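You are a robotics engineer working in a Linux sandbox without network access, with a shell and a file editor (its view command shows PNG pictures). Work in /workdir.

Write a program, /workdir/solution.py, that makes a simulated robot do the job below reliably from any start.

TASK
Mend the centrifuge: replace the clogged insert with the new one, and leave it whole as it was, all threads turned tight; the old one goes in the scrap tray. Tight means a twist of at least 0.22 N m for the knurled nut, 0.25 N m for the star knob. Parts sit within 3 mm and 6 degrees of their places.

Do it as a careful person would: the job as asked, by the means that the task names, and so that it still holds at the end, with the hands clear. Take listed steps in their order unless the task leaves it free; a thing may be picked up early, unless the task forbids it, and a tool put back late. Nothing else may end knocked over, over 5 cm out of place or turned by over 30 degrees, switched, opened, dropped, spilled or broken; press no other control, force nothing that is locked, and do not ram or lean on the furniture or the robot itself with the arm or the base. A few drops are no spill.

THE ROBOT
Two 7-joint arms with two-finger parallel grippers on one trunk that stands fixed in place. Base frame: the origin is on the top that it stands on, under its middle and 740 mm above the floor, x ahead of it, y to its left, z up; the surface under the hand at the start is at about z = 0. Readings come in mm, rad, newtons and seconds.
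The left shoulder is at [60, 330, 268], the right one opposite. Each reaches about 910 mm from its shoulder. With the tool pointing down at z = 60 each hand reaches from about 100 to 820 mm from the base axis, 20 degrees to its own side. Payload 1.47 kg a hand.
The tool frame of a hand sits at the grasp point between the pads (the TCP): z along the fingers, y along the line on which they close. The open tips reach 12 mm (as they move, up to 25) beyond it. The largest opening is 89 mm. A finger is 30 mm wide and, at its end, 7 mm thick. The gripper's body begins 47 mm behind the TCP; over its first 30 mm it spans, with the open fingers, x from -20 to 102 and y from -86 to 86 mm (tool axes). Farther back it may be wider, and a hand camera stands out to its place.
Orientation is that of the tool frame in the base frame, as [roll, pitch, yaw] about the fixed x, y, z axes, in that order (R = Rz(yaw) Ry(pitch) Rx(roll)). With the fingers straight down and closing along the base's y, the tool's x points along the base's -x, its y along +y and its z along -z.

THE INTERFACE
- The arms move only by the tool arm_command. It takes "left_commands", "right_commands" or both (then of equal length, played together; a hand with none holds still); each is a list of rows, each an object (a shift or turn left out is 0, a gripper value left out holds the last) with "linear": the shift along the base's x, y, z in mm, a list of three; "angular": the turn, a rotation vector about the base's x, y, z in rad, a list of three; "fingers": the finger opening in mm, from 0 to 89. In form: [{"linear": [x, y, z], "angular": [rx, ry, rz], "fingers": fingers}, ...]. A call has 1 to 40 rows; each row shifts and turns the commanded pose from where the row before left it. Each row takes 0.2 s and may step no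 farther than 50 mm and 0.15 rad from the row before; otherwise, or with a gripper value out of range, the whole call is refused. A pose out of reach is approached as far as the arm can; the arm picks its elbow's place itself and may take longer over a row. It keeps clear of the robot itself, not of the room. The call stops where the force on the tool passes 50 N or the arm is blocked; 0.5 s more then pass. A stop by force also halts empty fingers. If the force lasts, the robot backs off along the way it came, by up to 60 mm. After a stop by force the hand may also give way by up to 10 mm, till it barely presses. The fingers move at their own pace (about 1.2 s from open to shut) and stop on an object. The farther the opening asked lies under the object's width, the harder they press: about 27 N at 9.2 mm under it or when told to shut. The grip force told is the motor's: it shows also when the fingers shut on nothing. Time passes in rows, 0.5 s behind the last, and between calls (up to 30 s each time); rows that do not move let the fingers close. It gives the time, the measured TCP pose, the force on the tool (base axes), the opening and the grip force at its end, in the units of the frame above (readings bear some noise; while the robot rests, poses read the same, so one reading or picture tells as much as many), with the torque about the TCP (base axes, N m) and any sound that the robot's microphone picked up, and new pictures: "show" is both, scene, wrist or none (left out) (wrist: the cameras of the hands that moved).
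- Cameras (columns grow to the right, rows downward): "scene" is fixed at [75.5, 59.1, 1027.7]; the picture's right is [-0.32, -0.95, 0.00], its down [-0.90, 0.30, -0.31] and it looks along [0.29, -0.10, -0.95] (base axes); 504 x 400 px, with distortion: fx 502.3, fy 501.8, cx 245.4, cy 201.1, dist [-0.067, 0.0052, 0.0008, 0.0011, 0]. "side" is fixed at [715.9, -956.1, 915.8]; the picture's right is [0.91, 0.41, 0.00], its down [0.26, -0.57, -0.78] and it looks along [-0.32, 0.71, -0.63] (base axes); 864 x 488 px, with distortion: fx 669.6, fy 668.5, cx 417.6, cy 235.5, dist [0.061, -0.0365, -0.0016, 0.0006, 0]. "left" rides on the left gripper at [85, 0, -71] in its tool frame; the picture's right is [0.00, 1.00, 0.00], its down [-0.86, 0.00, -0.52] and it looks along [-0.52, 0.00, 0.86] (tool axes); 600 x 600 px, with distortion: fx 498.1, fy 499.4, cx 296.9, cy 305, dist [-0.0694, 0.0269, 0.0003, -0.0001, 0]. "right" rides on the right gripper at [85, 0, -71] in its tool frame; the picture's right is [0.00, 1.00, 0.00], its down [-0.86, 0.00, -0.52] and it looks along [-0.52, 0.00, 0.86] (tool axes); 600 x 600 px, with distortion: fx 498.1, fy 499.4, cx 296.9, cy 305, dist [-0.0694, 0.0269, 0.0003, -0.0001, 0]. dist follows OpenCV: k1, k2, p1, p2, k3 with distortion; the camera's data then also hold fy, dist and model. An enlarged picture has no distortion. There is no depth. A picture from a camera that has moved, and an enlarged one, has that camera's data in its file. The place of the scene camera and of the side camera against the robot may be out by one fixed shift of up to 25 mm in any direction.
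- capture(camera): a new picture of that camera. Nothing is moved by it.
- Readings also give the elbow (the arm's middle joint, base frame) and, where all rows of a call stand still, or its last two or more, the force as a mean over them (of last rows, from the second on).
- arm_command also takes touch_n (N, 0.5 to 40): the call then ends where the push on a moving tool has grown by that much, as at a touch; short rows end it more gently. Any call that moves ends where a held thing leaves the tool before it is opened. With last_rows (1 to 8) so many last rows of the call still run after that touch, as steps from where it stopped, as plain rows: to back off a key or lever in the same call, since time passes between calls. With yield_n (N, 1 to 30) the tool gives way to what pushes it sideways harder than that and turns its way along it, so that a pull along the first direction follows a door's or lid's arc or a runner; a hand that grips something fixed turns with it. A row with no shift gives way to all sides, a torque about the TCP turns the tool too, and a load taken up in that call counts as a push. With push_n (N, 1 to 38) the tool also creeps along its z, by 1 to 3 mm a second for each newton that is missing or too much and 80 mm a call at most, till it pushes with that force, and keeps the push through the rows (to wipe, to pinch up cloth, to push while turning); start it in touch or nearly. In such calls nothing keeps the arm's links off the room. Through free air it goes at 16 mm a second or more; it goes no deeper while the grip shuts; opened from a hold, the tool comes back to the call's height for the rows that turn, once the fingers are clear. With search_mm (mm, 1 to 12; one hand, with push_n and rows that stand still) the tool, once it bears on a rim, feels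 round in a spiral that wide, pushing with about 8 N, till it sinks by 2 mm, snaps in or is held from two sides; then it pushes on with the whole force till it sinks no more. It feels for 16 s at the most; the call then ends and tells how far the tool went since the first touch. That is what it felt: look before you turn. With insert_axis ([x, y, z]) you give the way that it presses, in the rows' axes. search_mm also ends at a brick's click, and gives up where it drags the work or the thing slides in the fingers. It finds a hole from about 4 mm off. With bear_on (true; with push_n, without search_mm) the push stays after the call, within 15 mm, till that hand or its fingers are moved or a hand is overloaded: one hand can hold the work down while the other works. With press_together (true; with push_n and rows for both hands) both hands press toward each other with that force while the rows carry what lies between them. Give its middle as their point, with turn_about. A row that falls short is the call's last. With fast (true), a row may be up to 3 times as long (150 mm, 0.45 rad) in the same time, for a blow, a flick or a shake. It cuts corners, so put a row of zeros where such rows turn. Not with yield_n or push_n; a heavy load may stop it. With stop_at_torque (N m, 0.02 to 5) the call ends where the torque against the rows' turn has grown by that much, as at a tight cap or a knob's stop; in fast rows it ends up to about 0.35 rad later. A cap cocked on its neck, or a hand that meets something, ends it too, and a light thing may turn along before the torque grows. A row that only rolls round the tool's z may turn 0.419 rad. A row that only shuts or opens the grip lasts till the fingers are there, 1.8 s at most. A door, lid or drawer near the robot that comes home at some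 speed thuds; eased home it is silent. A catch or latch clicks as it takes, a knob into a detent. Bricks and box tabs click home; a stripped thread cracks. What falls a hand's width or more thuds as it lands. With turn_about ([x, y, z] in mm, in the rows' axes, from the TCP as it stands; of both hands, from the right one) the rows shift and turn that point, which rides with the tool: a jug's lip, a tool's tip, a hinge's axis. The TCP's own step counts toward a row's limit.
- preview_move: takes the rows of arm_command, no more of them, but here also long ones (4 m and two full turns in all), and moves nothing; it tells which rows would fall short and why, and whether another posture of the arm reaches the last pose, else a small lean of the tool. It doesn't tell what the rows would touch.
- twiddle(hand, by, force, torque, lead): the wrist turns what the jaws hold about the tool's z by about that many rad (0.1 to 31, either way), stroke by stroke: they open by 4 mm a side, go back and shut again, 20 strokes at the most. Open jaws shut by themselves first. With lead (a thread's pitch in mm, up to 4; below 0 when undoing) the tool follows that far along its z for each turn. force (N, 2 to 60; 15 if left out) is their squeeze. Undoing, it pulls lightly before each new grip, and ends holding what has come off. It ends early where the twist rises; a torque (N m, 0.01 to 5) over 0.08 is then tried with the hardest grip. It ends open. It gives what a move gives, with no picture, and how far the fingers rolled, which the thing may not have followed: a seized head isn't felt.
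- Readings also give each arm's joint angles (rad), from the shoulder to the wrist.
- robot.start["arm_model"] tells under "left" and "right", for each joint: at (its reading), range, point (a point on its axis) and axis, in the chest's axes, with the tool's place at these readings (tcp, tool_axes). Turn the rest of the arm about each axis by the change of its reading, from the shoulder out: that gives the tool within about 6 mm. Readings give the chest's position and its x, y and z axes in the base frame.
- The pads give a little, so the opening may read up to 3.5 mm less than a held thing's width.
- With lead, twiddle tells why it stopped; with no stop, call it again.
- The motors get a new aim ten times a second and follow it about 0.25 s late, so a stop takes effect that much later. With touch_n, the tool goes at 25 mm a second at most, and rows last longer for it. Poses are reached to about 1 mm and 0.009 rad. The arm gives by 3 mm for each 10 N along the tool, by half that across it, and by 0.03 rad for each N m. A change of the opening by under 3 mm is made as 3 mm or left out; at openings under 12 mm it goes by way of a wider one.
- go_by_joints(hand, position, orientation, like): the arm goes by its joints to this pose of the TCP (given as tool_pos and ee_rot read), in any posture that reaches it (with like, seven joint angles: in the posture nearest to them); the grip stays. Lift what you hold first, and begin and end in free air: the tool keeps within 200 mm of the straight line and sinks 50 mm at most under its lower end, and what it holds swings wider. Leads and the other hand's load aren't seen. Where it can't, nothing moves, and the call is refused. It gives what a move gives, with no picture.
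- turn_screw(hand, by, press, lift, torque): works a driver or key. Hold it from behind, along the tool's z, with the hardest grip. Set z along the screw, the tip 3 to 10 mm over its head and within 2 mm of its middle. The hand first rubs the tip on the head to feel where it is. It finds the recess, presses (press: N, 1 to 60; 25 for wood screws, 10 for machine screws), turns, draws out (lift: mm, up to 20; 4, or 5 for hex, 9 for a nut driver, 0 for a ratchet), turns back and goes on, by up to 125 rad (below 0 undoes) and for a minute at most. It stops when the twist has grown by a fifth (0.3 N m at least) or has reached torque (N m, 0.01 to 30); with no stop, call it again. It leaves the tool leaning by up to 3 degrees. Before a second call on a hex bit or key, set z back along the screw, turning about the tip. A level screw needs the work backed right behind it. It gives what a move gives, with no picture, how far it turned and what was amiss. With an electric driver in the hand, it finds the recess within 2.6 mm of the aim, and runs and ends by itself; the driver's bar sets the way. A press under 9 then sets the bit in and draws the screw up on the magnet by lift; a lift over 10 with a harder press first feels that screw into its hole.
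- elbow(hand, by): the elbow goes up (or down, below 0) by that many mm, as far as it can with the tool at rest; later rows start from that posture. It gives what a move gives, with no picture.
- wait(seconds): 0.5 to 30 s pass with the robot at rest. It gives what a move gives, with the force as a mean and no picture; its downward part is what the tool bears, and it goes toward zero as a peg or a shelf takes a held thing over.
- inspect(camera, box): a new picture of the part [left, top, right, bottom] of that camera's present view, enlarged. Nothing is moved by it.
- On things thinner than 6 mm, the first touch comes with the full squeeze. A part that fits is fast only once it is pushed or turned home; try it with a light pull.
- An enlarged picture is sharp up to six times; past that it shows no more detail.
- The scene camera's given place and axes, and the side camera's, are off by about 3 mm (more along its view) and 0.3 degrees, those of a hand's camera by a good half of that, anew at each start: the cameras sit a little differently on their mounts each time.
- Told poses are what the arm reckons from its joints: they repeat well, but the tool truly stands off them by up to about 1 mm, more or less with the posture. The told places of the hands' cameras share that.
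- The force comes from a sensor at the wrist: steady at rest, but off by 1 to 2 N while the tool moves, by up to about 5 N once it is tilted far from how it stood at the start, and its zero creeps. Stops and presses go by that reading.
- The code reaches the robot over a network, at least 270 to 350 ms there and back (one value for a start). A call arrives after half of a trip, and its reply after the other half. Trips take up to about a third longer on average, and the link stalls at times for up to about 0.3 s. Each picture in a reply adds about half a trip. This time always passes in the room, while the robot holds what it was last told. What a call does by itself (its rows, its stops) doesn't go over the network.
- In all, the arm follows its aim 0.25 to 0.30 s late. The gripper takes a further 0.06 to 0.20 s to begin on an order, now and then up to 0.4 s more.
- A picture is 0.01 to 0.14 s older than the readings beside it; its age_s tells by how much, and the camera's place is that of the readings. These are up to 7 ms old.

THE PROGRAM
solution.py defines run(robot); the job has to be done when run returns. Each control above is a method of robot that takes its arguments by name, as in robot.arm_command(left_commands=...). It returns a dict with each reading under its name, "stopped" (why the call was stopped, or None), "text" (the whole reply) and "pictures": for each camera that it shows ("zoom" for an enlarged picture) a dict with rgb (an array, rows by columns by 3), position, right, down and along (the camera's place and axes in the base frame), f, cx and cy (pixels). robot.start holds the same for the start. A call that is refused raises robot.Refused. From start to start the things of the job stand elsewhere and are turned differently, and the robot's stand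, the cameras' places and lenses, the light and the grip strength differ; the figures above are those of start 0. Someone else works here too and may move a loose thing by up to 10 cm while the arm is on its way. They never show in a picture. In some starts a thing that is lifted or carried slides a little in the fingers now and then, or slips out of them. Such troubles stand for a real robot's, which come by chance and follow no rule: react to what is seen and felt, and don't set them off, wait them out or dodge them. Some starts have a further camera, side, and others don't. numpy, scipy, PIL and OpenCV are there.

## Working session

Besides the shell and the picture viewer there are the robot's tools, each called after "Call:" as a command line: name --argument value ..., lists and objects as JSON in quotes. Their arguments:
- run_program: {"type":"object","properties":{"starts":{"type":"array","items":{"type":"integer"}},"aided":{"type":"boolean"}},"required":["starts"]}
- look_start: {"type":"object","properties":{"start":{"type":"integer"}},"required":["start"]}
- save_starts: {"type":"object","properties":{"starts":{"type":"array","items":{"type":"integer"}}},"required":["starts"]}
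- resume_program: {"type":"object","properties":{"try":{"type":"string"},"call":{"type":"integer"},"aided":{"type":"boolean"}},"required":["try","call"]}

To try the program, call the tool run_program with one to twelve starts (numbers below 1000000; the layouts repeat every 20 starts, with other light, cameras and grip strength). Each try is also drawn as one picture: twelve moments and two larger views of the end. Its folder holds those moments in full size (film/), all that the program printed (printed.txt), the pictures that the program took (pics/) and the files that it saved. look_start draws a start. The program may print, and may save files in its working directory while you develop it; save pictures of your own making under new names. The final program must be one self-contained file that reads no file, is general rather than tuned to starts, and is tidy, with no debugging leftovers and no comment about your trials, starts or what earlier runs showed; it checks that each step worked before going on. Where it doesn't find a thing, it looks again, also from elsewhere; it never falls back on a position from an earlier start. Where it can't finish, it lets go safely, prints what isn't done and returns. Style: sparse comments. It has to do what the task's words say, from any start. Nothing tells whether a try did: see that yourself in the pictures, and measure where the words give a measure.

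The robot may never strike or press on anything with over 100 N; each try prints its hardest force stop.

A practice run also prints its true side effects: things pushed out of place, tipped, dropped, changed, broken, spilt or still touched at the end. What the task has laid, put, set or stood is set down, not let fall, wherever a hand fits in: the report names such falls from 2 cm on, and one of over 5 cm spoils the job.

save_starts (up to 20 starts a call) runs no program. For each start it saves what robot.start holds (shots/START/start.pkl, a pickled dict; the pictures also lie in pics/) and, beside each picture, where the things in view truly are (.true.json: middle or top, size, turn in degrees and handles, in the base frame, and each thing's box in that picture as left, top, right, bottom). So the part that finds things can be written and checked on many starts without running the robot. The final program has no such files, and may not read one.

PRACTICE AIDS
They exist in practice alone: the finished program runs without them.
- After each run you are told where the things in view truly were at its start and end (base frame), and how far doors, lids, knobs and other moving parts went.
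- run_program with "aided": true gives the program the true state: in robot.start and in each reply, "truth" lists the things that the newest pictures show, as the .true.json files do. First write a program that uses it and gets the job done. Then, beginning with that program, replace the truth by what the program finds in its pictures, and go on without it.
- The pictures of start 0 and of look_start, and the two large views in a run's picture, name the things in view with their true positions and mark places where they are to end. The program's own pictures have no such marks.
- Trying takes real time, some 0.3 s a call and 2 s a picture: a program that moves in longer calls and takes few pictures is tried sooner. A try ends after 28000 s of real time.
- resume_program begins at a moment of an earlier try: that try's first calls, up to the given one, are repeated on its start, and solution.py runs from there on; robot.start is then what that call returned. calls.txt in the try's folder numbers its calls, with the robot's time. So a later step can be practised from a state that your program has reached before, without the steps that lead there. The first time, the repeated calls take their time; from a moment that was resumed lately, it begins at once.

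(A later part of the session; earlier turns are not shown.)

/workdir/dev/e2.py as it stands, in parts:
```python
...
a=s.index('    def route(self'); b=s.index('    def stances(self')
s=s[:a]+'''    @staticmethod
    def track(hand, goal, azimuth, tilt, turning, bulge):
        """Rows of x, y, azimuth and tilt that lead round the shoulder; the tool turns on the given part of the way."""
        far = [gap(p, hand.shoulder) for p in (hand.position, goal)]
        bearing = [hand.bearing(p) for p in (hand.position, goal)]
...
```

```bash
cd /workdir; cat src/z_debug.py; grep -n "" runs/026_start88/log.txt | cut -c1-170 | grep -i "mishap\|slip\|force\|search\|found" | head -60
```

```text
# ================= DEBUG
import traceback, time as _time, pickle as _pickle, sys as _sys
_LOG = open("log.txt", "w")
_S = {"t": 0, "n": 0, "truth": {}, "views": []}
def _r(a, k=1): return np.round(np.array(a, float), k).tolist()
def log(*a):
    _LOG.write("%.0f #%d " % (_S["t"], _S["n"]) + " ".join(str(x) for x in a) + "\n"); _LOG.flush()
class _Robot:
    def __init__(s, r): s.r = r; s.start = r.start; s.Refused = r.Refused
    def __getattr__(s, k):
        f = getattr(s.r, k)
        def call(**kw):
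            try: out = f(**kw)
            except s.r.Refused as e:
                log("REFUSED", k, str(e)[:200]); raise
            if _S["t"] > _S.get("cap_t", 2200): raise TimeoutError("debug cap")
            _S["n"] += 1; _S["t"] = out.get("t", _S["t"]); who = "<".join(_sys._getframe(i).f_code.co_name for i in (2, 3, 4))
            if k == "arm_command":
                side = "left" if "left_commands" in kw else "right"
                extra = [l for l in out["text"].split("\n") if not l.startswith(("left", "right", "chest", "t:", "stopped"))]
                log(" ", side[0], who, len(kw[side + "_commands"]), out[side + "_tool_pos"], "q7 %.0f" % np.degrees(out[side + "_joint angles"][6]), *(["q", np.degrees(out[side + "_joint angles"][:5]).round().astype(int).tolist()] if "attempt" in who else []), "F", out[side + "_contact_force"], "Tz", out[side + "_ft_torque"][2],
                    "w", out[side + "_opening"], out[side + "_gripper_force"], (out["stopped"] or "")[:90], extra or "")
            elif k == "go_by_joints": log("  JOINTS", out["stopped"], np.degrees(out[kw["hand"] + "_joint angles"]).round())
            elif k == "elbow": log("  elbow", out[kw["hand"] + "_elbow"], out[kw["hand"] + "_tool_pos"])
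            elif k == "preview_move" and "every row is in reach" not in out["text"]: log("  preview", out["text"][:260].replace("\n", " "))
            elif k == "capture":
                _S["cap"] = _S["n"]
                _S["truth"] = {t["name"]: t for t in out.get("truth", []) if "centre" in t}
            return out
        return call
def _fmt(x):
    if isinstance(x, Part): return x.name
    if isinstance(x, Pose): return "P(%s y%.0f l%.0f s%.2f)" % (_r(x.foot, 2), x.yaw, x.lean, x.support)
    if isinstance(x, Hand): return x.side
    if isinstance(x, Grasp): return "G(%.0f %.1f t%.0f)" % (x.width, x.low, x.tilt)
    if isinstance(x, (float, np.floating)): return "%.1f" % x
    if isinstance(x, np.ndarray) and x.size < 5: return str(_r(x))
    if isinstance(x, (bool, int, str, type(None), np.bool_)): return str(x)
    if isinstance(x, Lathe) or x is TRAY: return next(k for k, v in globals().items() if v is x)
    return "."
def _wrap(owner, name, enter=True):
    f = getattr(owner, name) if owner else globals()[name]
    static = owner and isinstance(owner.__dict__[name], staticmethod)
    def g(*a, **k):
        args = [_fmt(x) for x in a]
        if enter: log(">", name, *[x for x in args if x != "."])
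        try: out = f(*a, **k)
        except (Mishap, Failure) as e:
            log("!", name, e); raise
        if out is not None or not enter: log("<", name, *([] if enter else [x for x in args if x != "."]), "=", _fmt(out))
        return out
    if owner: setattr(owner, name, staticmethod(g) if static else g)
    else: globals()[name] = g
for _n in "survey plan pick_up set_down take_off put_on unscrew start_thread screw_down park scrap shift install recover search stand fetch give_up set_free turn_over make_room".split():
    if hasattr(Job, _n): _wrap(Job, _n)
for _n in "travel find_knob find_tray find_upright find_on_spindle is_threaded examine".split():
    if hasattr(Job, _n): _wrap(Job, _n, False)
_wrap(None, "calibrate", False)
_look = Hand.look
def _look2(self):
    v = _look(self); v.number = _S["cap"]
    _S["views"].append(dict(n=v.number, side=self.side, tcp=v.tcp, tool=v.tool, opening=v.opening, told=v.told, mount=self.mount.copy(), truth=_S["truth"], fits=[]))
    return v
Hand.look = _look2
def _fit_logger(f, held):
    def g(views, shape, pose, *a, **k):
        out = f(views, shape, pose, *a, **k)
        who = _sys._getframe(1).f_code.co_name
        if who.startswith("sight"):
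            log("  ", who, _fmt(shape), _fmt(out), "d", _r(out.foot - pose.foot, 2))
            names = {KNOB: "knob", COVER: "outer", COLLAR: "collar", NUT: "nut", BOWL: "rotor", CONE: "cone", INSERT: "insert"}
            mid = out.place(shape.height / 2 * UP)
            ts = [(np.linalg.norm(np.array(t["centre"]) - mid), n, t) for n, t in _S["truth"].items() if names.get(shape, "?") in n]
            if ts:
                _, n, t = min(ts, key=lambda x: x[0]); log("      truth", n, "err", _r(mid - np.array(t["centre"])))
            _S["views"][-1]["fits"].append((_sys._getframe(2).f_code.co_name, who, _fmt(shape), pose.foot, pose.axes, out.foot, out.axes, out.support))
        return out
    return g
_fallen = match_fallen
def match_fallen(views, shape, spot, reach):
    out = _fallen(views, shape, spot, reach)
    log("   fallen", len(views), _r(spot, 0), _fmt(out), "truth", [(t["centre"], t["tilt"]) for t in _S["truth"].values() if gap(t["centre"], spot) < 40 and "tray" not in t["name"]])
    return out
match, match_held = _fit_logger(match, False), _fit_logger(match_held, True)
_run = run
def run(robot):
    _init = Job.__init__
    def init(self, r): _init(self, r); _S["job"] = self
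    Job.__init__ = init
    try: _run(_Robot(robot))
    except Exception:
        log(traceback.format_exc()); print(traceback.format_exc()[-700:])
    j = _S["job"]
    log("mount", _r(j.hand.mount, 2), "axis", j.table.axis)
    _pickle.dump(dict(views=_S["views"], fixed=j.table.fixed.astype(np.int16), mount=j.hand.mount, axis=j.table.axis), open("dump.pkl", "wb"))
    print("t", _S["t"])
101:197 #90   r send<feel<set_down 11 [376.2, -274.8, 42.3] q7 1 F [0.7, 0.4, 0.0] Tz 0.0 w 42.4 26.8 stopped in row 9 (right hand): the force on the tool changed by as m
120:220 #104 ! travel the outer cover slipped out of the fingers
121:220 #104 ! set_down the outer cover slipped out of the fingers
122:220 #104 ! stand the outer cover slipped out of the fingers
123:220 #104 ! park the outer cover slipped out of the fingers
127:224 #106 > search outer cover
182:306 #152   r send<feel<set_down 12 [550.5, -199.8, 149.8] q7 3 F [0.3, 0.3, -2.4] Tz -0.01 w 41.2 26.0 stopped in row 10 (right hand): the force on the tool changed b
201:332 #166   r send<feel<set_down 12 [200.6, -25.0, 28.1] q7 16 F [0.6, 0.1, 0.5] Tz -0.02 w 28.3 27.9 stopped in row 9 (right hand): the force on the tool changed by a
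253:436 #211   r send<follow<go 4 [369.9, -99.6, 174.2] q7 -150 F [0.5, 0.5, -0.3] Tz -0.06 w 12.0 27.4 stopped in row 3 (right hand): the force on the tool passed its li
254:436 #211 ! take_off the knurled nut slipped out of the fingers
255:436 #211 ! park the knurled nut slipped out of the fingers
259:440 #213 > search knurled nut
293:498 #242   r send<feel<set_down 13 [475.5, -350.2, 27.5] q7 -17 F [0.3, 0.1, 0.3] Tz -0.04 w 36.9 27.5 stopped in row 10 (right hand): the force on the tool changed b
313:525 #256 ! set_down the rotor cover slipped out of the fingers
314:525 #256 ! stand the rotor cover slipped out of the fingers
315:525 #256 ! park the rotor cover slipped out of the fingers
319:529 #258 > search rotor cover
353:580 #287   r send<feel<set_down 12 [227.5, -131.7, 40.6] q7 24 F [0.3, -0.5, 0.6] Tz 0.0 w 30.0 28.0 stopped in row 9 (right hand): the force on the tool changed by a
374:615 #304   r send<feel<set_down 12 [216.4, -442.8, 39.9] q7 25 F [0.5, -0.1, 0.8] Tz 0.01 w 63.6 27.7 stopped in row 9 (right hand): the force on the tool changed by 
398:649 #322 ! travel the new insert slipped out of the fingers
399:649 #322 ! put_on the new insert slipped out of the fingers
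400:649 #322 ! install the new insert slipped out of the fingers
404:653 #324 > search new insert
442:721 #357   r send<feel<put_on 23 [371.4, -101.7, 75.7] q7 38 F [0.2, -0.6, 0.2] Tz 0.0 w 64.0 26.8 stopped in row 22 (right hand): the force on the tool changed by as
468:766 #376   r send<feel<put_on 20 [373.3, -106.2, 125.5] q7 45 F [0.3, -0.2, 0.7] Tz 0.0 w 30.0 27.5 stopped in row 19 (right hand): the force on the tool changed by a
494:810 #395   r send<feel<put_on 23 [370.4, -99.5, 141.1] q7 -3 F [0.2, 0.1, 0.4] Tz -0.05 w 35.5 28.2 stopped in row 22 (right hand): the force on the tool changed by a
519:849 #413   r send<feel<put_on 5 [370.0, -99.8, 158.4] q7 -4 F [-0.1, -0.1, 0.1] Tz -0.07 w 36.9 27.9 stopped in row 3 (right hand): the force on the tool changed by a
524:854 #416   r send<feel<start_thread 8 [370.5, -99.3, 160.6] q7 -147 F [0.3, 0.0, 0.2] Tz -0.06 w 36.9 27.8 stopped in row 2 (right hand): the force on the tool change
602:998 #485   r send<feel<put_on 3 [369.2, -100.1, 160.9] q7 -5 F [0.1, -0.2, 0.8] Tz -0.06 w 28.3 28.2 stopped in row 3 (right hand): the force on the tool changed by a
622:1016 #498 ! travel the outer cover slipped out of the fingers
623:1016 #498 ! put_on the outer cover slipped out of the fingers
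624:1016 #498 ! install the outer cover slipped out of the fingers
628:1020 #500 > search outer cover
664:1078 #531   r send<feel<put_on 40 [369.8, -99.6, 180.5] q7 -5 F [0.5, 0.0, -2.6] Tz -0.06 w 41.2 27.6 stopped in row 39 (right hand): the force on the tool changed by
688:1108 #548   r send<feel<put_on 13 [369.8, -99.8, 204.3] q7 -5 F [0.3, 0.1, 0.1] Tz -0.05 w 42.4 27.0 stopped in row 11 (right hand): the force on the tool changed by 
693:1113 #551   r send<feel<start_thread 8 [370.1, -100.0, 204.4] q7 -121 F [0.3, 0.0, 0.4] Tz -0.05 w 42.4 27.2 stopped in row 3 (right hand): the force on the tool chan
```

```bash
cd /workdir; sed -n 205,300p runs/026_start88/log.txt | cut -c1-210
```

```text
335 #169 > set_free thrust collar G(29 1.8 t0)
335 #169 > park knurled nut
335 #169 > take_off knurled nut
339 #171   r send<follow<attempt 14 [370.4, -100.6, 226.2] q7 -5 q [16, -17, 19, 133, 6] F [0.2, -0.2, -0.4] Tz -0.02 w 59.7 0.1  
339 #171 < travel right 0.0 71.1 60 = True
343 #172   r send<feel<take_off 4 [369.7, -100.4, 148.5] q7 -4 F [0.3, 0.1, -0.3] Tz -0.01 w 59.7 0.0  
343 #173    sight NUT P([370.73, -99.88, 123.12] y-30 l0 s0.55) d [0.67, 0.37, 1.12]
343 #173 > unscrew knurled nut
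346 #174   r send<roll<unscrew 7 [369.5, -100.1, 148.5] q7 147 F [0.4, -0.1, -0.2] Tz -0.02 w 59.7 0.1  
348 #175   r send<fingers<close_on 1 [369.7, -100.2, 148.7] q7 147 F [0.5, -0.1, 0.1] Tz -0.03 w 36.9 27.1  
352 #176   r send<roll<unscrew 14 [369.7, -99.8, 150.2] q7 -147 F [0.5, 3.5, -0.6] Tz -0.05 w 36.9 26.6  
354 #177   r send<fingers<release 1 [369.5, -100.2, 150.9] q7 -147 F [0.4, -0.2, -0.1] Tz -0.02 w 60.0 0.0  
357 #178   r send<roll<unscrew 13 [369.4, -100.0, 150.7] q7 143 F [0.2, 0.4, -0.6] Tz -0.01 w 60.0 0.0  
359 #179   r send<fingers<close_on 1 [369.7, -100.3, 150.2] q7 143 F [0.6, 0.3, -0.2] Tz -0.03 w 36.5 28.1  
363 #180   r send<roll<unscrew 14 [369.3, -99.9, 151.4] q7 -151 F [0.2, 3.4, -0.6] Tz -0.05 w 36.5 28.2  
364 #181   r send<fingers<release 1 [369.3, -99.9, 151.3] q7 -150 F [-0.2, 0.0, -0.2] Tz -0.02 w 60.0 0.0  
368 #182   r send<roll<unscrew 14 [369.6, -100.2, 151.3] q7 144 F [0.5, -0.1, -0.2] Tz -0.01 w 60.0 0.0  
369 #183   r send<fingers<close_on 1 [369.7, -100.2, 151.4] q7 144 F [0.6, -0.1, 0.2] Tz -0.01 w 36.9 28.3  
373 #184   r send<roll<unscrew 14 [369.4, -99.7, 152.6] q7 -150 F [0.8, 2.5, -0.3] Tz -0.04 w 36.9 27.8  
375 #185   r send<fingers<release 1 [369.5, -100.7, 152.7] q7 -150 F [0.3, 0.1, -0.1] Tz -0.01 w 60.0 0.0  
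378 #186   r send<roll<unscrew 14 [369.7, -100.4, 153.1] q7 143 F [0.7, 0.6, 0.3] Tz -0.02 w 60.0 0.0  
380 #187   r send<fingers<close_on 1 [369.5, -100.3, 152.9] q7 143 F [0.1, 0.0, 0.5] Tz -0.01 w 37.2 28.5  
384 #188   r send<roll<unscrew 14 [369.3, -99.9, 154.3] q7 -151 F [-2.0, 3.2, 0.7] Tz -0.04 w 37.2 27.9  
385 #189   r send<fingers<release 1 [369.4, -100.3, 155.0] q7 -150 F [0.5, 0.0, -0.5] Tz -0.01 w 60.0 0.0  
389 #190   r send<roll<unscrew 14 [369.9, -100.1, 154.6] q7 144 F [0.3, 0.2, -0.2] Tz -0.01 w 60.0 0.0  
391 #191   r send<fingers<close_on 1 [369.8, -100.4, 154.6] q7 144 F [-0.5, 0.4, 0.0] Tz -0.02 w 36.5 28.2  
394 #192   r send<roll<unscrew 14 [369.5, -99.7, 155.6] q7 -150 F [0.5, 3.0, -0.1] Tz -0.05 w 36.5 28.1  
396 #193   r send<fingers<release 1 [369.5, -99.7, 155.6] q7 -150 F [0.4, 0.2, -0.2] Tz -0.02 w 60.0 0.0  
400 #194   r send<roll<unscrew 14 [370.0, -100.3, 156.4] q7 143 F [0.3, 0.0, -0.2] Tz -0.02 w 60.0 0.0  
402 #195   r send<fingers<close_on 1 [369.7, -100.6, 156.3] q7 143 F [0.3, 0.0, 0.0] Tz -0.02 w 37.2 26.8  
405 #196   r send<roll<unscrew 14 [369.0, -99.8, 157.5] q7 -150 F [-1.6, 2.2, 0.4] Tz -0.06 w 36.9 27.6  
407 #197   r send<is_threaded<g 2 [369.1, -99.8, 157.5] q7 -150 F [-0.7, 1.9, -6.4] Tz 0.02 w 36.9 27.1  
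408 #198   r send<is_threaded<g 1 [369.1, -99.7, 157.5] q7 -150 F [-3.9, -0.3, -0.2] Tz 0.02 w 36.9 27.3  
408 #198 < is_threaded = True
410 #199   r send<fingers<release 1 [369.1, -99.7, 157.5] q7 -150 F [0.6, -0.1, -0.1] Tz -0.02 w 60.4 0.1  
414 #200   r send<roll<unscrew 14 [370.3, -100.0, 157.3] q7 144 F [1.0, 0.6, 0.2] Tz -0.01 w 60.4 0.0  
416 #201   r send<fingers<close_on 1 [369.8, -100.4, 157.3] q7 144 F [0.1, 0.2, 0.6] Tz -0.02 w 37.2 28.1  
419 #202   r send<roll<unscrew 14 [369.4, -99.8, 158.6] q7 -150 F [0.1, 2.9, -0.2] Tz -0.04 w 37.2 27.6  
421 #203   r send<is_threaded<g 2 [369.4, -99.8, 158.7] q7 -150 F [4.0, 4.1, -8.2] Tz -0.04 w 37.2 28.0  
422 #204   r send<is_threaded<g 1 [369.4, -99.8, 158.6] q7 -150 F [0.0, 0.5, 0.1] Tz 0.02 w 37.2 27.9  
422 #204 < is_threaded = True
423 #205   r send<fingers<release 1 [369.4, -99.8, 158.6] q7 -150 F [0.2, 0.2, 0.0] Tz -0.01 w 60.0 0.1  
427 #206   r send<roll<unscrew 14 [369.8, -100.5, 158.3] q7 144 F [0.5, -0.1, 0.0] Tz -0.02 w 60.0 0.0  
428 #207   r send<fingers<close_on 1 [369.5, -100.5, 158.8] q7 144 F [0.6, -0.3, 0.2] Tz -0.02 w 36.5 27.9  
432 #208   r send<roll<unscrew 14 [369.6, -99.9, 159.6] q7 -150 F [-0.8, 0.9, -1.1] Tz -0.01 w 36.5 27.7  
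433 #209   r send<is_threaded<g 2 [369.6, -100.2, 163.5] q7 -150 F [0.4, 0.0, -1.2] Tz -0.01 w 36.5 27.8  
433 #209 < is_threaded = False
435 #210   r send<feel<lift_off 1 [370.0, -99.7, 174.0] q7 -150 F [0.5, -0.2, -0.2] Tz -0.02 w 36.5 0.9  
436 #211   r send<follow<go 4 [369.9, -99.6, 174.2] q7 -150 F [0.5, 0.5, -0.3] Tz -0.06 w 12.0 27.4 stopped in row 3 (right hand): the force on the tool passed its limit at 53 N (the reading ['stops so far: 1, 
436 #211 ! take_off the knurled nut slipped out of the fingers
436 #211 ! park the knurled nut slipped out of the fingers
436 #211 > recover knurled nut
438 #212   r send<fingers<back_off 1 [369.8, -99.6, 174.2] q7 -150 F [0.5, 0.3, -0.3] Tz -0.02 w 60.0 0.1  ['stops so far: 1, the hardest at 53 N']
440 #213   r send<feel<back_off 2 [369.9, -99.7, 199.7] q7 -150 F [0.4, -0.1, -0.1] Tz -0.03 w 60.0 0.1  ['stops so far: 1, the hardest at 53 N']
440 #213 > search knurled nut
446 #215   r send<follow<attempt 28 [369.9, -100.0, 244.3] q7 37 q [9, -19, 25, 131, 9] F [0.4, 0.1, -0.1] Tz -0.03 w 88.7 0.0  ['stops so far: 1, the hardest at 53 N']
446 #215 < travel right 0.0 = True
448 #216   r send<rest<find_on_spindle 3 [369.8, -100.0, 244.1] q7 37 F [0.4, 0.3, -0.3] Tz -0.03 w 88.7 0.0  ['stops so far: 1, the hardest at 53 N']
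452 #219   r send<follow<attempt 14 [370.0, -99.9, 244.8] q7 -49 q [21, -17, 14, 131, 5] F [0.6, -0.3, -0.3] Tz -0.03 w 88.7 0.1  ['stops so far: 1, the hardest at 53 N']
452 #219 < travel right 0.0 = True
454 #220   r send<rest<find_on_spindle 3 [369.9, -99.9, 245.1] q7 -49 F [0.9, -0.1, -0.4] Tz -0.03 w 88.7 0.0  ['stops so far: 1, the hardest at 53 N']
454 #221 < find_on_spindle knurled nut = P([370.03, -100.27, 129.92] y0 l0 s0.61)
459 #223   r send<follow<attempt 10 [340.8, -120.9, 421.0] q7 -16 q [13, -50, 14, 135, 19] F [0.4, 0.0, -0.1] Tz -0.01 w 88.7 0.1  ['stops so far: 1, the hardest at 53 N']
460 #224   elbow [-115.9, -391.0, 501.0] [340.9, -120.9, 420.6]
460 #224 < travel right -31.0 = True
462 #225   r send<rest<overlook 3 [340.9, -120.9, 420.9] q7 -10 F [0.3, 0.1, 0.0] Tz -0.03 w 88.7 0.0  ['stops so far: 1, the hardest at 53 N']
462 #226 < find_tray = None
462 #226 > park knurled nut
462 #226 > take_off knurled nut
466 #228   r send<follow<attempt 7 [369.3, -101.1, 225.9] q7 -5 q [18, -17, 17, 134, 6] F [0.4, -0.2, -0.3] Tz -0.04 w 60.0 0.1  ['stops so far: 1, the hardest at 53 N']
466 #228 < travel right 0.0 71.1 60 = True
467 #229   r send<settle<take_off 2 [370.3, -99.9, 225.7] q7 -5 F [0.1, -0.1, -0.1] Tz -0.04 w 60.0 0.1  ['stops so far: 1, the hardest at 53 N']
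471 #230   r send<feel<take_off 4 [370.9, -99.8, 157.4] q7 -4 F [0.5, 0.4, -0.1] Tz -0.03 w 59.7 0.1  ['stops so far: 1, the hardest at 53 N']
471 #231    sight NUT P([370.66, -100.01, 132.18] y0 l0 s0.59) d [0.63, 0.26, 2.26]
472 #232   r send<settle<take_off 2 [369.8, -101.0, 156.5] q7 -4 F [0.6, 0.0, -0.2] Tz -0.04 w 59.7 0.1  ['stops so far: 1, the hardest at 53 N']
472 #232 > unscrew knurled nut
475 #233   r send<roll<unscrew 7 [370.6, -100.9, 156.8] q7 147 F [-0.1, 0.2, -0.1] Tz -0.03 w 60.0 0.0  ['stops so far: 1, the hardest at 53 N']
476 #234   r send<fingers<close_on 1 [369.5, -100.6, 156.9] q7 147 F [-1.3, 0.5, 0.5] Tz -0.03 w 37.2 28.6  ['stops so far: 1, the hardest at 53 N']
480 #235   r send<roll<unscrew 14 [370.2, -99.8, 158.5] q7 -147 F [1.7, 2.5, -0.1] Tz -0.24 w 36.9 27.6  ['stops so far: 1, the hardest at 53 N']
481 #236   r send<is_threaded<g 2 [370.1, -101.1, 161.0] q7 -147 F [0.8, -0.2, -0.8] Tz -0.03 w 36.9 27.4  ['stops so far: 1, the hardest at 53 N']
481 #236 < is_threaded = False
482 #237   r send<feel<lift_off 1 [369.8, -101.0, 171.8] q7 -147 F [0.3, -0.2, -1.1] Tz -0.03 w 36.9 27.8  ['stops so far: 1, the hardest at 53 N']
484 #238   r send<follow<go 5 [369.5, -100.0, 232.3] q7 -147 F [0.5, -0.1, -1.0] Tz -0.04 w 36.9 27.7  ['stops so far: 1, the hardest at 53 N']
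484 #238 > stand right G(37 2.8 t0)
484 #238 > set_down right
492 #240   r send<follow<attempt 33 [475.8, -350.6, 91.9] q7 -16 q [3, 3, -5, 139, 1] F [0.5, 0.0, -1.0] Tz -0.04 w 36.9 28.2  ['stops so far: 1, the hardest at 53 N']
492 #240 < travel right 0.0 30 = True
492 #241    sight_load NUT P([476.62, -350.63, 65.11] y130 l0 s0.81) d [1.53, -0.22, 0.19]
498 #242   r send<feel<set_down 13 [475.5, -350.2, 27.5] q7 -17 F [0.3, 0.1, 0.3] Tz -0.04 w 36.9 27.5 stopped in row 10 (right hand): the force on the tool changed by as much as was asked; the ['stops so far: 
499 #243   r send<fingers<release 1 [475.5, -350.3, 27.5] q7 -17 F [0.3, -0.1, 0.1] Tz -0.03 w 60.0 0.0  ['stops so far: 1, the hardest at 53 N']
499 #244    sight NUT P([475.86, -350.95, 0.0] y130 l0 s0.67) d [-0.46, -0.69, 0.0]
501 #245   r send<follow<go 3 [475.4, -350.5, 53.2] q7 -16 F [0.4, 0.0, -0.2] Tz -0.03 w 60.0 0.1  ['stops so far: 1, the hardest at 53 N']
501 #245 > set_free knurled nut G(37 2.8 t0)
501 #245 > park rotor cover
501 #245 > take_off rotor cover
506 #247   r send<follow<attempt 16 [369.7, -99.9, 226.0] q7 -4 q [21, -16, 15, 133, 5] F [0.4, 0.0, -0.2] Tz -0.03 w 60.0 0.1  ['stops so far: 1, the hardest at 53 N']
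```

```bash
cd /workdir; cat src/b_arm.py
```

```text
# ---------------------------------------------------------------- arms

class Mishap(Exception):
    """A step went wrong; it may be tried again after a new look."""


class Swing(Mishap):
    """The held part has turned in the fingers; nothing else has changed."""


class Failure(Exception):
    """The job cannot be carried on."""


def orient(azimuth, tilt=0.0):
    """Tool axes. The camera trails the azimuth; a tilt leans the fingers toward it, camera underneath."""
    return Rotation.from_euler("yz", [-tilt, azimuth], degrees=True).as_matrix() @ np.diag([-1.0, 1.0, -1.0])


def heading(degrees):
    angle = np.radians(degrees)
    return np.stack([np.cos(angle), np.sin(angle), 0 * angle], axis=-1)


def pointing(azimuth, tilt):
    return heading(azimuth) * np.sin(np.radians(tilt)) - UP * np.cos(np.radians(tilt))


def slanted(tilt):
    """Tells whether a tilt leaves the wrist only some of its azimuths."""
    return not -35 < tilt <= 10


def nearest(angle, to, period=360.0):
    return to + (angle - to + period / 2) % period - period / 2


def gripper_points(opening):
    """Points that fill out the gripper, its camera and the wrist, in tool axes."""
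    tip, half = finger_reach(opening), opening / 2
    boxes = [(-15, 15, half + 13, tip - 42, tip), (-20, 20, half + 42, -80, tip - 42), (-36, 36, 45, -150, -80),
             (-58, -30, 25, -120, -83), (33, 85, 20, -120, -90), (69, 108, 24, -98, -82), (85, 98, 24, -80, -67),
             (-48, 48, 48, -300, -150)]
    points = []
    for x0, x1, y, z0, z1 in boxes:
        steps = [np.linspace(a, b, int((b - a) / 12) + 2) for a, b in ((x0, x1), (-y, y), (z0, z1))]
        grid = np.stack(np.meshgrid(*steps), axis=-1).reshape(-1, 3)
        points.append(grid[((grid == grid.min(axis=0)) | (grid == grid.max(axis=0))).any(axis=1)])
    return np.vstack(points)


class Hand:
    TILTS = -58, 45

    def __init__(self, robot, side):
        self.robot, self.side = robot, side
        self.sign = 1 if side == "left" else -1
        self.shoulder = np.array([60.0, 330.0 * self.sign, 268.0])
        self.reading = robot.start
        self.mount = np.zeros(3)
        self.load = self.hold = self.grasp = None
        self.azimuth = self.neutral(self.position) + self.wrist
        self.resync()

    def read(self, name):
        return np.array(self.reading[f"{self.side}_{name}"], float)

    @property
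    def position(self):
        return self.read("tool_pos")

    @property
    def axes(self):
        return Rotation.from_euler("xyz", self.read("ee_rot")).as_matrix()

    @property
    def opening(self):
        return float(self.read("opening"))

    @property
    def wrist(self):
        """The last joint's angle, counted like the azimuth."""
        return self.sign * np.degrees(self.read("joint angles")[6])

    @property
    def carried(self):
        """Where the held part is, by the last look at it."""
        return Pose(self.position + self.axes @ self.hold.foot, self.axes @ self.hold.axes)

    def carry(self, part, pose):
        self.load, self.hold = part, Pose((pose.foot - self.position) @ self.axes, self.axes.T @ pose.axes)

    def load_at(self, tilt):
        """How the held part would lie about the TCP at azimuth zero."""
        axes = orient(0, tilt)
        return Pose(axes @ self.hold.foot, axes @ self.hold.axes)

    def level_load(self):
        """Plans to stand the held part, or let it tip onto its foot; failing that, to lay it on its side."""
        shape, axis = self.load.shape, self.hold.axes[:, 2]
        tilt = np.degrees(np.arctan2(-axis[0], -axis[2]))
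        if abs(tilt - np.clip(tilt, *self.TILTS)) > 0.7 * np.degrees(np.arctan2(shape.radius, shape.height / 2)):
            tilt -= (125 if shape is CONE else 90) * np.sign(tilt)
        grasp = replace(self.grasp, low=0, tilt=float(np.clip(tilt, *self.TILTS)))
        self.grasp = replace(grasp, low=max(-shape.extent(self.load_at(grasp.tilt))[0] - grasp.height, 0))

    def bearing(self, point):
        return np.degrees(np.arctan2(point[..., 1] - self.shoulder[1], point[..., 0] - self.shoulder[0]))

    def neutral(self, point):
        """The azimuth that has the wrist in mid-range."""
        return self.bearing(point) + 180 * self.sign

    def reaches(self, tcp, azimuth, tilt):
        along = pointing(azimuth, tilt)
        way = tcp - 247 * along - self.shoulder
        lengthwise = (way * along).sum(axis=-1)
        across = np.sqrt((way ** 2).sum(axis=-1) - lengthwise ** 2)
        return (np.hypot(across - 76, lengthwise) < 615) & (np.hypot(way[..., 0], way[..., 1]) > 170)

    def forearm(self, tcp, azimuth, tilt):
        """Middles and radii of two discs that hold the forearm's underside when the tool is slanted."""
        wrist = tcp - 247 * pointing(azimuth, tilt)
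        inward = heading(self.bearing(wrist) + 180)
        return [(wrist + back * inward - drop * UP, radius) for back, drop, radius in ((70, 55, 72), (140, 20, 85))]

    def points(self, opening=None):
        """The gripper and its load, in tool axes."""
        points = gripper_points(self.opening if opening is None else opening)
        if self.load:
            shape = self.load.shape
            hull = [r * heading(a) + z * UP for a in range(0, 360, 20) for r in (shape.radius, shape.radius / 2)
                    for z in (0, shape.height / 2, shape.height)]
            points = np.vstack([points, self.hold.place(np.array(hull))])
        return points

    def resync(self):
        axes = self.axes
        self.azimuth = nearest(np.degrees(np.arctan2(-axes[0, 1], axes[1, 1])), self.azimuth)
        self.tilt = np.degrees(np.arctan2(-axes[2, 0], -axes[2, 2]))
        self.aim = axes

    def send(self, rows, **options):
        """Plays rows; tells whether all of them ran."""
        for i in range(0, len(rows), 40):
            self.reading = self.robot.arm_command(**{f"{self.side}_commands": rows[i:i + 40]}, **options)
            if self.reading["stopped"]:
                break
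        if self.load and self.opening < self.grasp.width - 6:
            part, self.load = self.load, None
            part.pose = self.carried
            self.azimuth = self.neutral(self.position) + self.wrist
            self.resync()
            raise Mishap(f"the {part.name} slipped out of the fingers")
        return not self.reading["stopped"]

    def rows(self, poses, step=45.0, turn=8.0):
        rows, last, aim = [], np.r_[self.position, self.azimuth, self.tilt], self.aim
        for pose in poses:
            way = np.r_[pose] - last
            count = int(max(np.linalg.norm(way[:3]) / step, np.hypot(*way[3:]) / turn)) + 1
            for i in range(1, count + 1):
                axes = orient(*(last + way * i / count)[3:])
                vector = Rotation.from_matrix(axes @ aim.T).as_rotvec()
                rows.append({"linear": (way[:3] / count).tolist(), "angular": vector.tolist()})
                aim = axes
            last = last + way
        return rows

    def can_follow(self, poses, *more):
        rows = self.rows(poses[:1] + poses[:0:-max(len(poses) // 12, 1)][::-1] + list(more), 400, 60)
        return "every row is in reach" in self.robot.preview_move(**{f"{self.side}_commands": rows})["text"]

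    def follow(self, poses, fingers=None, step=45.0):
        """Goes through poses of (position, azimuth, tilt) in free air."""
        rows = self.rows(poses, step)
        if fingers is not None:
            rows[0]["fingers"] = fingers
        done = self.send(rows + [{}])
        goal, self.azimuth, self.tilt = poses[-1]
        self.aim = orient(self.azimuth, self.tilt)
        astray = Rotation.from_matrix(self.axes @ self.aim.T).magnitude()
        if not done or astray > 0.04 or np.linalg.norm(self.position - goal) > 8:
            self.azimuth = self.neutral(self.position) + self.wrist
            self.resync()
            raise Mishap(f"the {self.side} arm did not arrive")

    def go(self, goal, step=45.0):
        self.follow([(goal, self.azimuth, self.tilt)], step=step)

    def settle(self, goal):
        """A fine correction that gives up where it meets something."""
        for slack in (0.6, 0.9):
            way = goal - self.position
            count = int(np.linalg.norm(way) / 5) + 1
            if np.linalg.norm(way) > slack and not self.send([{"linear": (way / count).tolist()}] * count + [{}], touch_n=5):
                return

    def raise_elbow(self):
        """Slanted grasps leave the elbow swung out, which costs reach."""
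        aside = heading(self.bearing(self.position - 247 * self.axes[:, 2]) + 90)
        if abs(aside @ (self.read("elbow") - self.shoulder)) > 60:
            with suppress(self.robot.Refused):
                self.reading = self.robot.elbow(hand=self.side, by=150)

    def unwind(self, limit):
        """Takes the arm back to its plain posture if it has wound round beyond the limit; tells whether it had."""
        if np.abs(self.read("joint angles")[[2, 4]]).max() < limit:
            return False
        self.feel(450, 15)
        bearing = self.bearing(self.position)
        goal = at(self.shoulder + 400 * heading(bearing), 450)
        angles = Rotation.from_matrix(orient(self.neutral(goal))).as_euler("xyz")
        with suppress(self.robot.Refused):
            self.reading = self.robot.go_by_joints(hand=self.side, position=goal.tolist(), orientation=angles.tolist(),
                                                   like=[-self.sign * np.radians(bearing), -0.2, 0, 1.8, 0, 1.6, 0])
            self.azimuth = self.neutral(goal)
            self.resync()
        return True

    def feel(self, z, force, slow=()):
        """Goes straight to height z unless it touches something; it creeps through the height bands in slow."""
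        here, sign = self.position[2], np.sign(z - self.position[2])
        rows = []
        while sign * (z - here) > 0.05:
            ahead = [sign * ((low if sign > 0 else high) - here) for low, high in slow]
            creep = any(low - 0.1 <= here <= high + 0.1 for low, high in slow)
            length = min([1.5 if creep else 20.0, abs(z - here)] + [a for a in ahead if a > 0.1])
            rows.append({"linear": [0, 0, sign * length]})
            here += sign * length
        return self.send(rows, touch_n=force) if rows else True

    def roll(self, degrees, rise=0.0, pace=23.0, **options):
        """Turns about the upright while rising by so much; tells whether it got to the end."""
        if abs(degrees) < 1:
            return True
        count = int(abs(degrees) / pace) + 1
        row = {"linear": [0, 0, rise / count], "angular": [0, 0, np.radians(degrees / count)]}
        start = self.wrist
        try:
            done = self.send([row] * count, **options)
        except self.robot.Refused:
            if pace <= 8:
                raise
            return self.roll(degrees, rise, 8.0, **options)
        if not done:
            yaw = np.degrees(np.arctan2(-self.axes[0, 1], self.axes[1, 1]))
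            degrees = nearest(yaw, self.azimuth + self.wrist - start) - self.azimuth
        self.azimuth += degrees
        self.aim = spin(degrees) @ self.aim
        return done

    def rest(self):
        self.send([{}] * 3)

    def fingers(self, opening):
        self.send([{"fingers": float(opening)}])

    def close_on(self, part, pose):
        self.fingers(0)
        if not -3.5 < self.opening - self.grasp.width < (8 if part.shape is KNOB else 2.5):
            raise Mishap(f"the fingers missed the {part.name}")
        self.carry(part, pose)

    def release(self, opening):
        self.load = None
        self.fingers(opening)

    def look(self):
        picture = self.robot.capture(camera=self.side)["pictures"][self.side]
        return View(picture, self.position, self.axes, self.opening, self.mount)
```

```bash
cd /workdir; ls runs/026_start88/pics | grep png | head -100 | tr '\n' ' '; ls runs/002_start0/pics runs/003_start0/pics | head -60 | tr '\n' ' '; find runs -name "*zoom*.png" | head
```

```text
000_left.png 000_right.png 000_scene.png 000_side.png 008_right.png 014_right.png 020_right.png 026_right.png 034_right.png 038_right.png 042_right.png 048_right.png 114_right.png 118_right.png 125_right.png 138_right.png 143_right.png 147_right.png 152_right.png 156_right.png 161_right.png 165_right.png 170_right.png 174_right.png 180_right.png 184_right.png 188_right.png 193_right.png 200_right.png 203_right.png 209_right.png 257_right.png 262_right.png 267_right.png 272_right.png 283_right.png 286_right.png 292_right.png 298_right.png 306_right.png 310_right.png 314_right.png 318_right.png 323_right.png 331_right.png 334_right.png 342_right.png 349_right.png 352_right.png 358_right.png 362_right.png 364_right.png 377_right.png 381_right.png 385_right.png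 389_right.png 393_right.png 396_right.png 403_right.png 408_right.png 414_right.png 417_right.png 423_right.png 428_right.png 434_right.png 438_right.png 443_right.png 448_right.png 454_right.png 456_right.png 462_right.png 523_right.png 528_right.png 531_right.png 537_right.png 542_right.png 546_right.png 550_right.png 560_right.png 564_right.png 568_right.png 572_right.png 576_right.png 578_right.png 586_right.png 590_right.png 595_right.png 597_right.png 603_right.png 668_right.png runs/002_start0/pics: 000_left.json 000_left.png 000_right.json 000_right.png 000_scene.json 000_scene.png 000_side.json 000_side.png 002_left.json 002_left.png 003_zoom.json 003_zoom.png 004_zoom.json 004_zoom.png 006_zoom.json 006_zoom.png 007_zoom.json 007_zoom.png 008_left.json 008_left.png 009_zoom.json 009_zoom.png 010_zoom.json 010_zoom.png 011_zoom.json 011_zoom.png 013_zoom.json 013_zoom.png  runs/003_start0/pics: 000_left.json 000_left.png 000_right.json 000_right.png 000_scene.json 000_scene.png 000_side.json 000_side.png 004_right.json 004_right.png 006_right.json 006_right.png 008_right.json 008_right.png 011_right.json 011_right.png 012_side.json 012_side.png runs/008_start0/pics/182_zoom.png
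runs/008_start0/pics/193_zoom.png
runs/008_start0/pics/179_zoom.png
runs/008_start0/pics/196_zoom.png
runs/008_start0/pics/178_zoom.png
runs/002_start0/pics/011_zoom.png
runs/002_start0/pics/004_zoom.png
runs/002_start0/pics/007_zoom.png
runs/002_start0/pics/009_zoom.png
runs/002_start0/pics/006_zoom.png
```

```bash
cd /workdir; python3 -c "
from PIL import Image
import glob
fs=['runs/002_start0/pics/%s_zoom.png'%n for n in ('003','004','006','007','009','010')]+['runs/026_start88/pics/%s_right.png'%n for n in ('034','038','042')]
W=Image.new('RGB',(1500,1500))
for i,f in enumerate(fs):
    im=Image.open(f); im.thumbnail((500,500)); W.paste(im,(i%3*500,i//3*500))
W.save('pics/a.png')"
```

```text
(no output)
```

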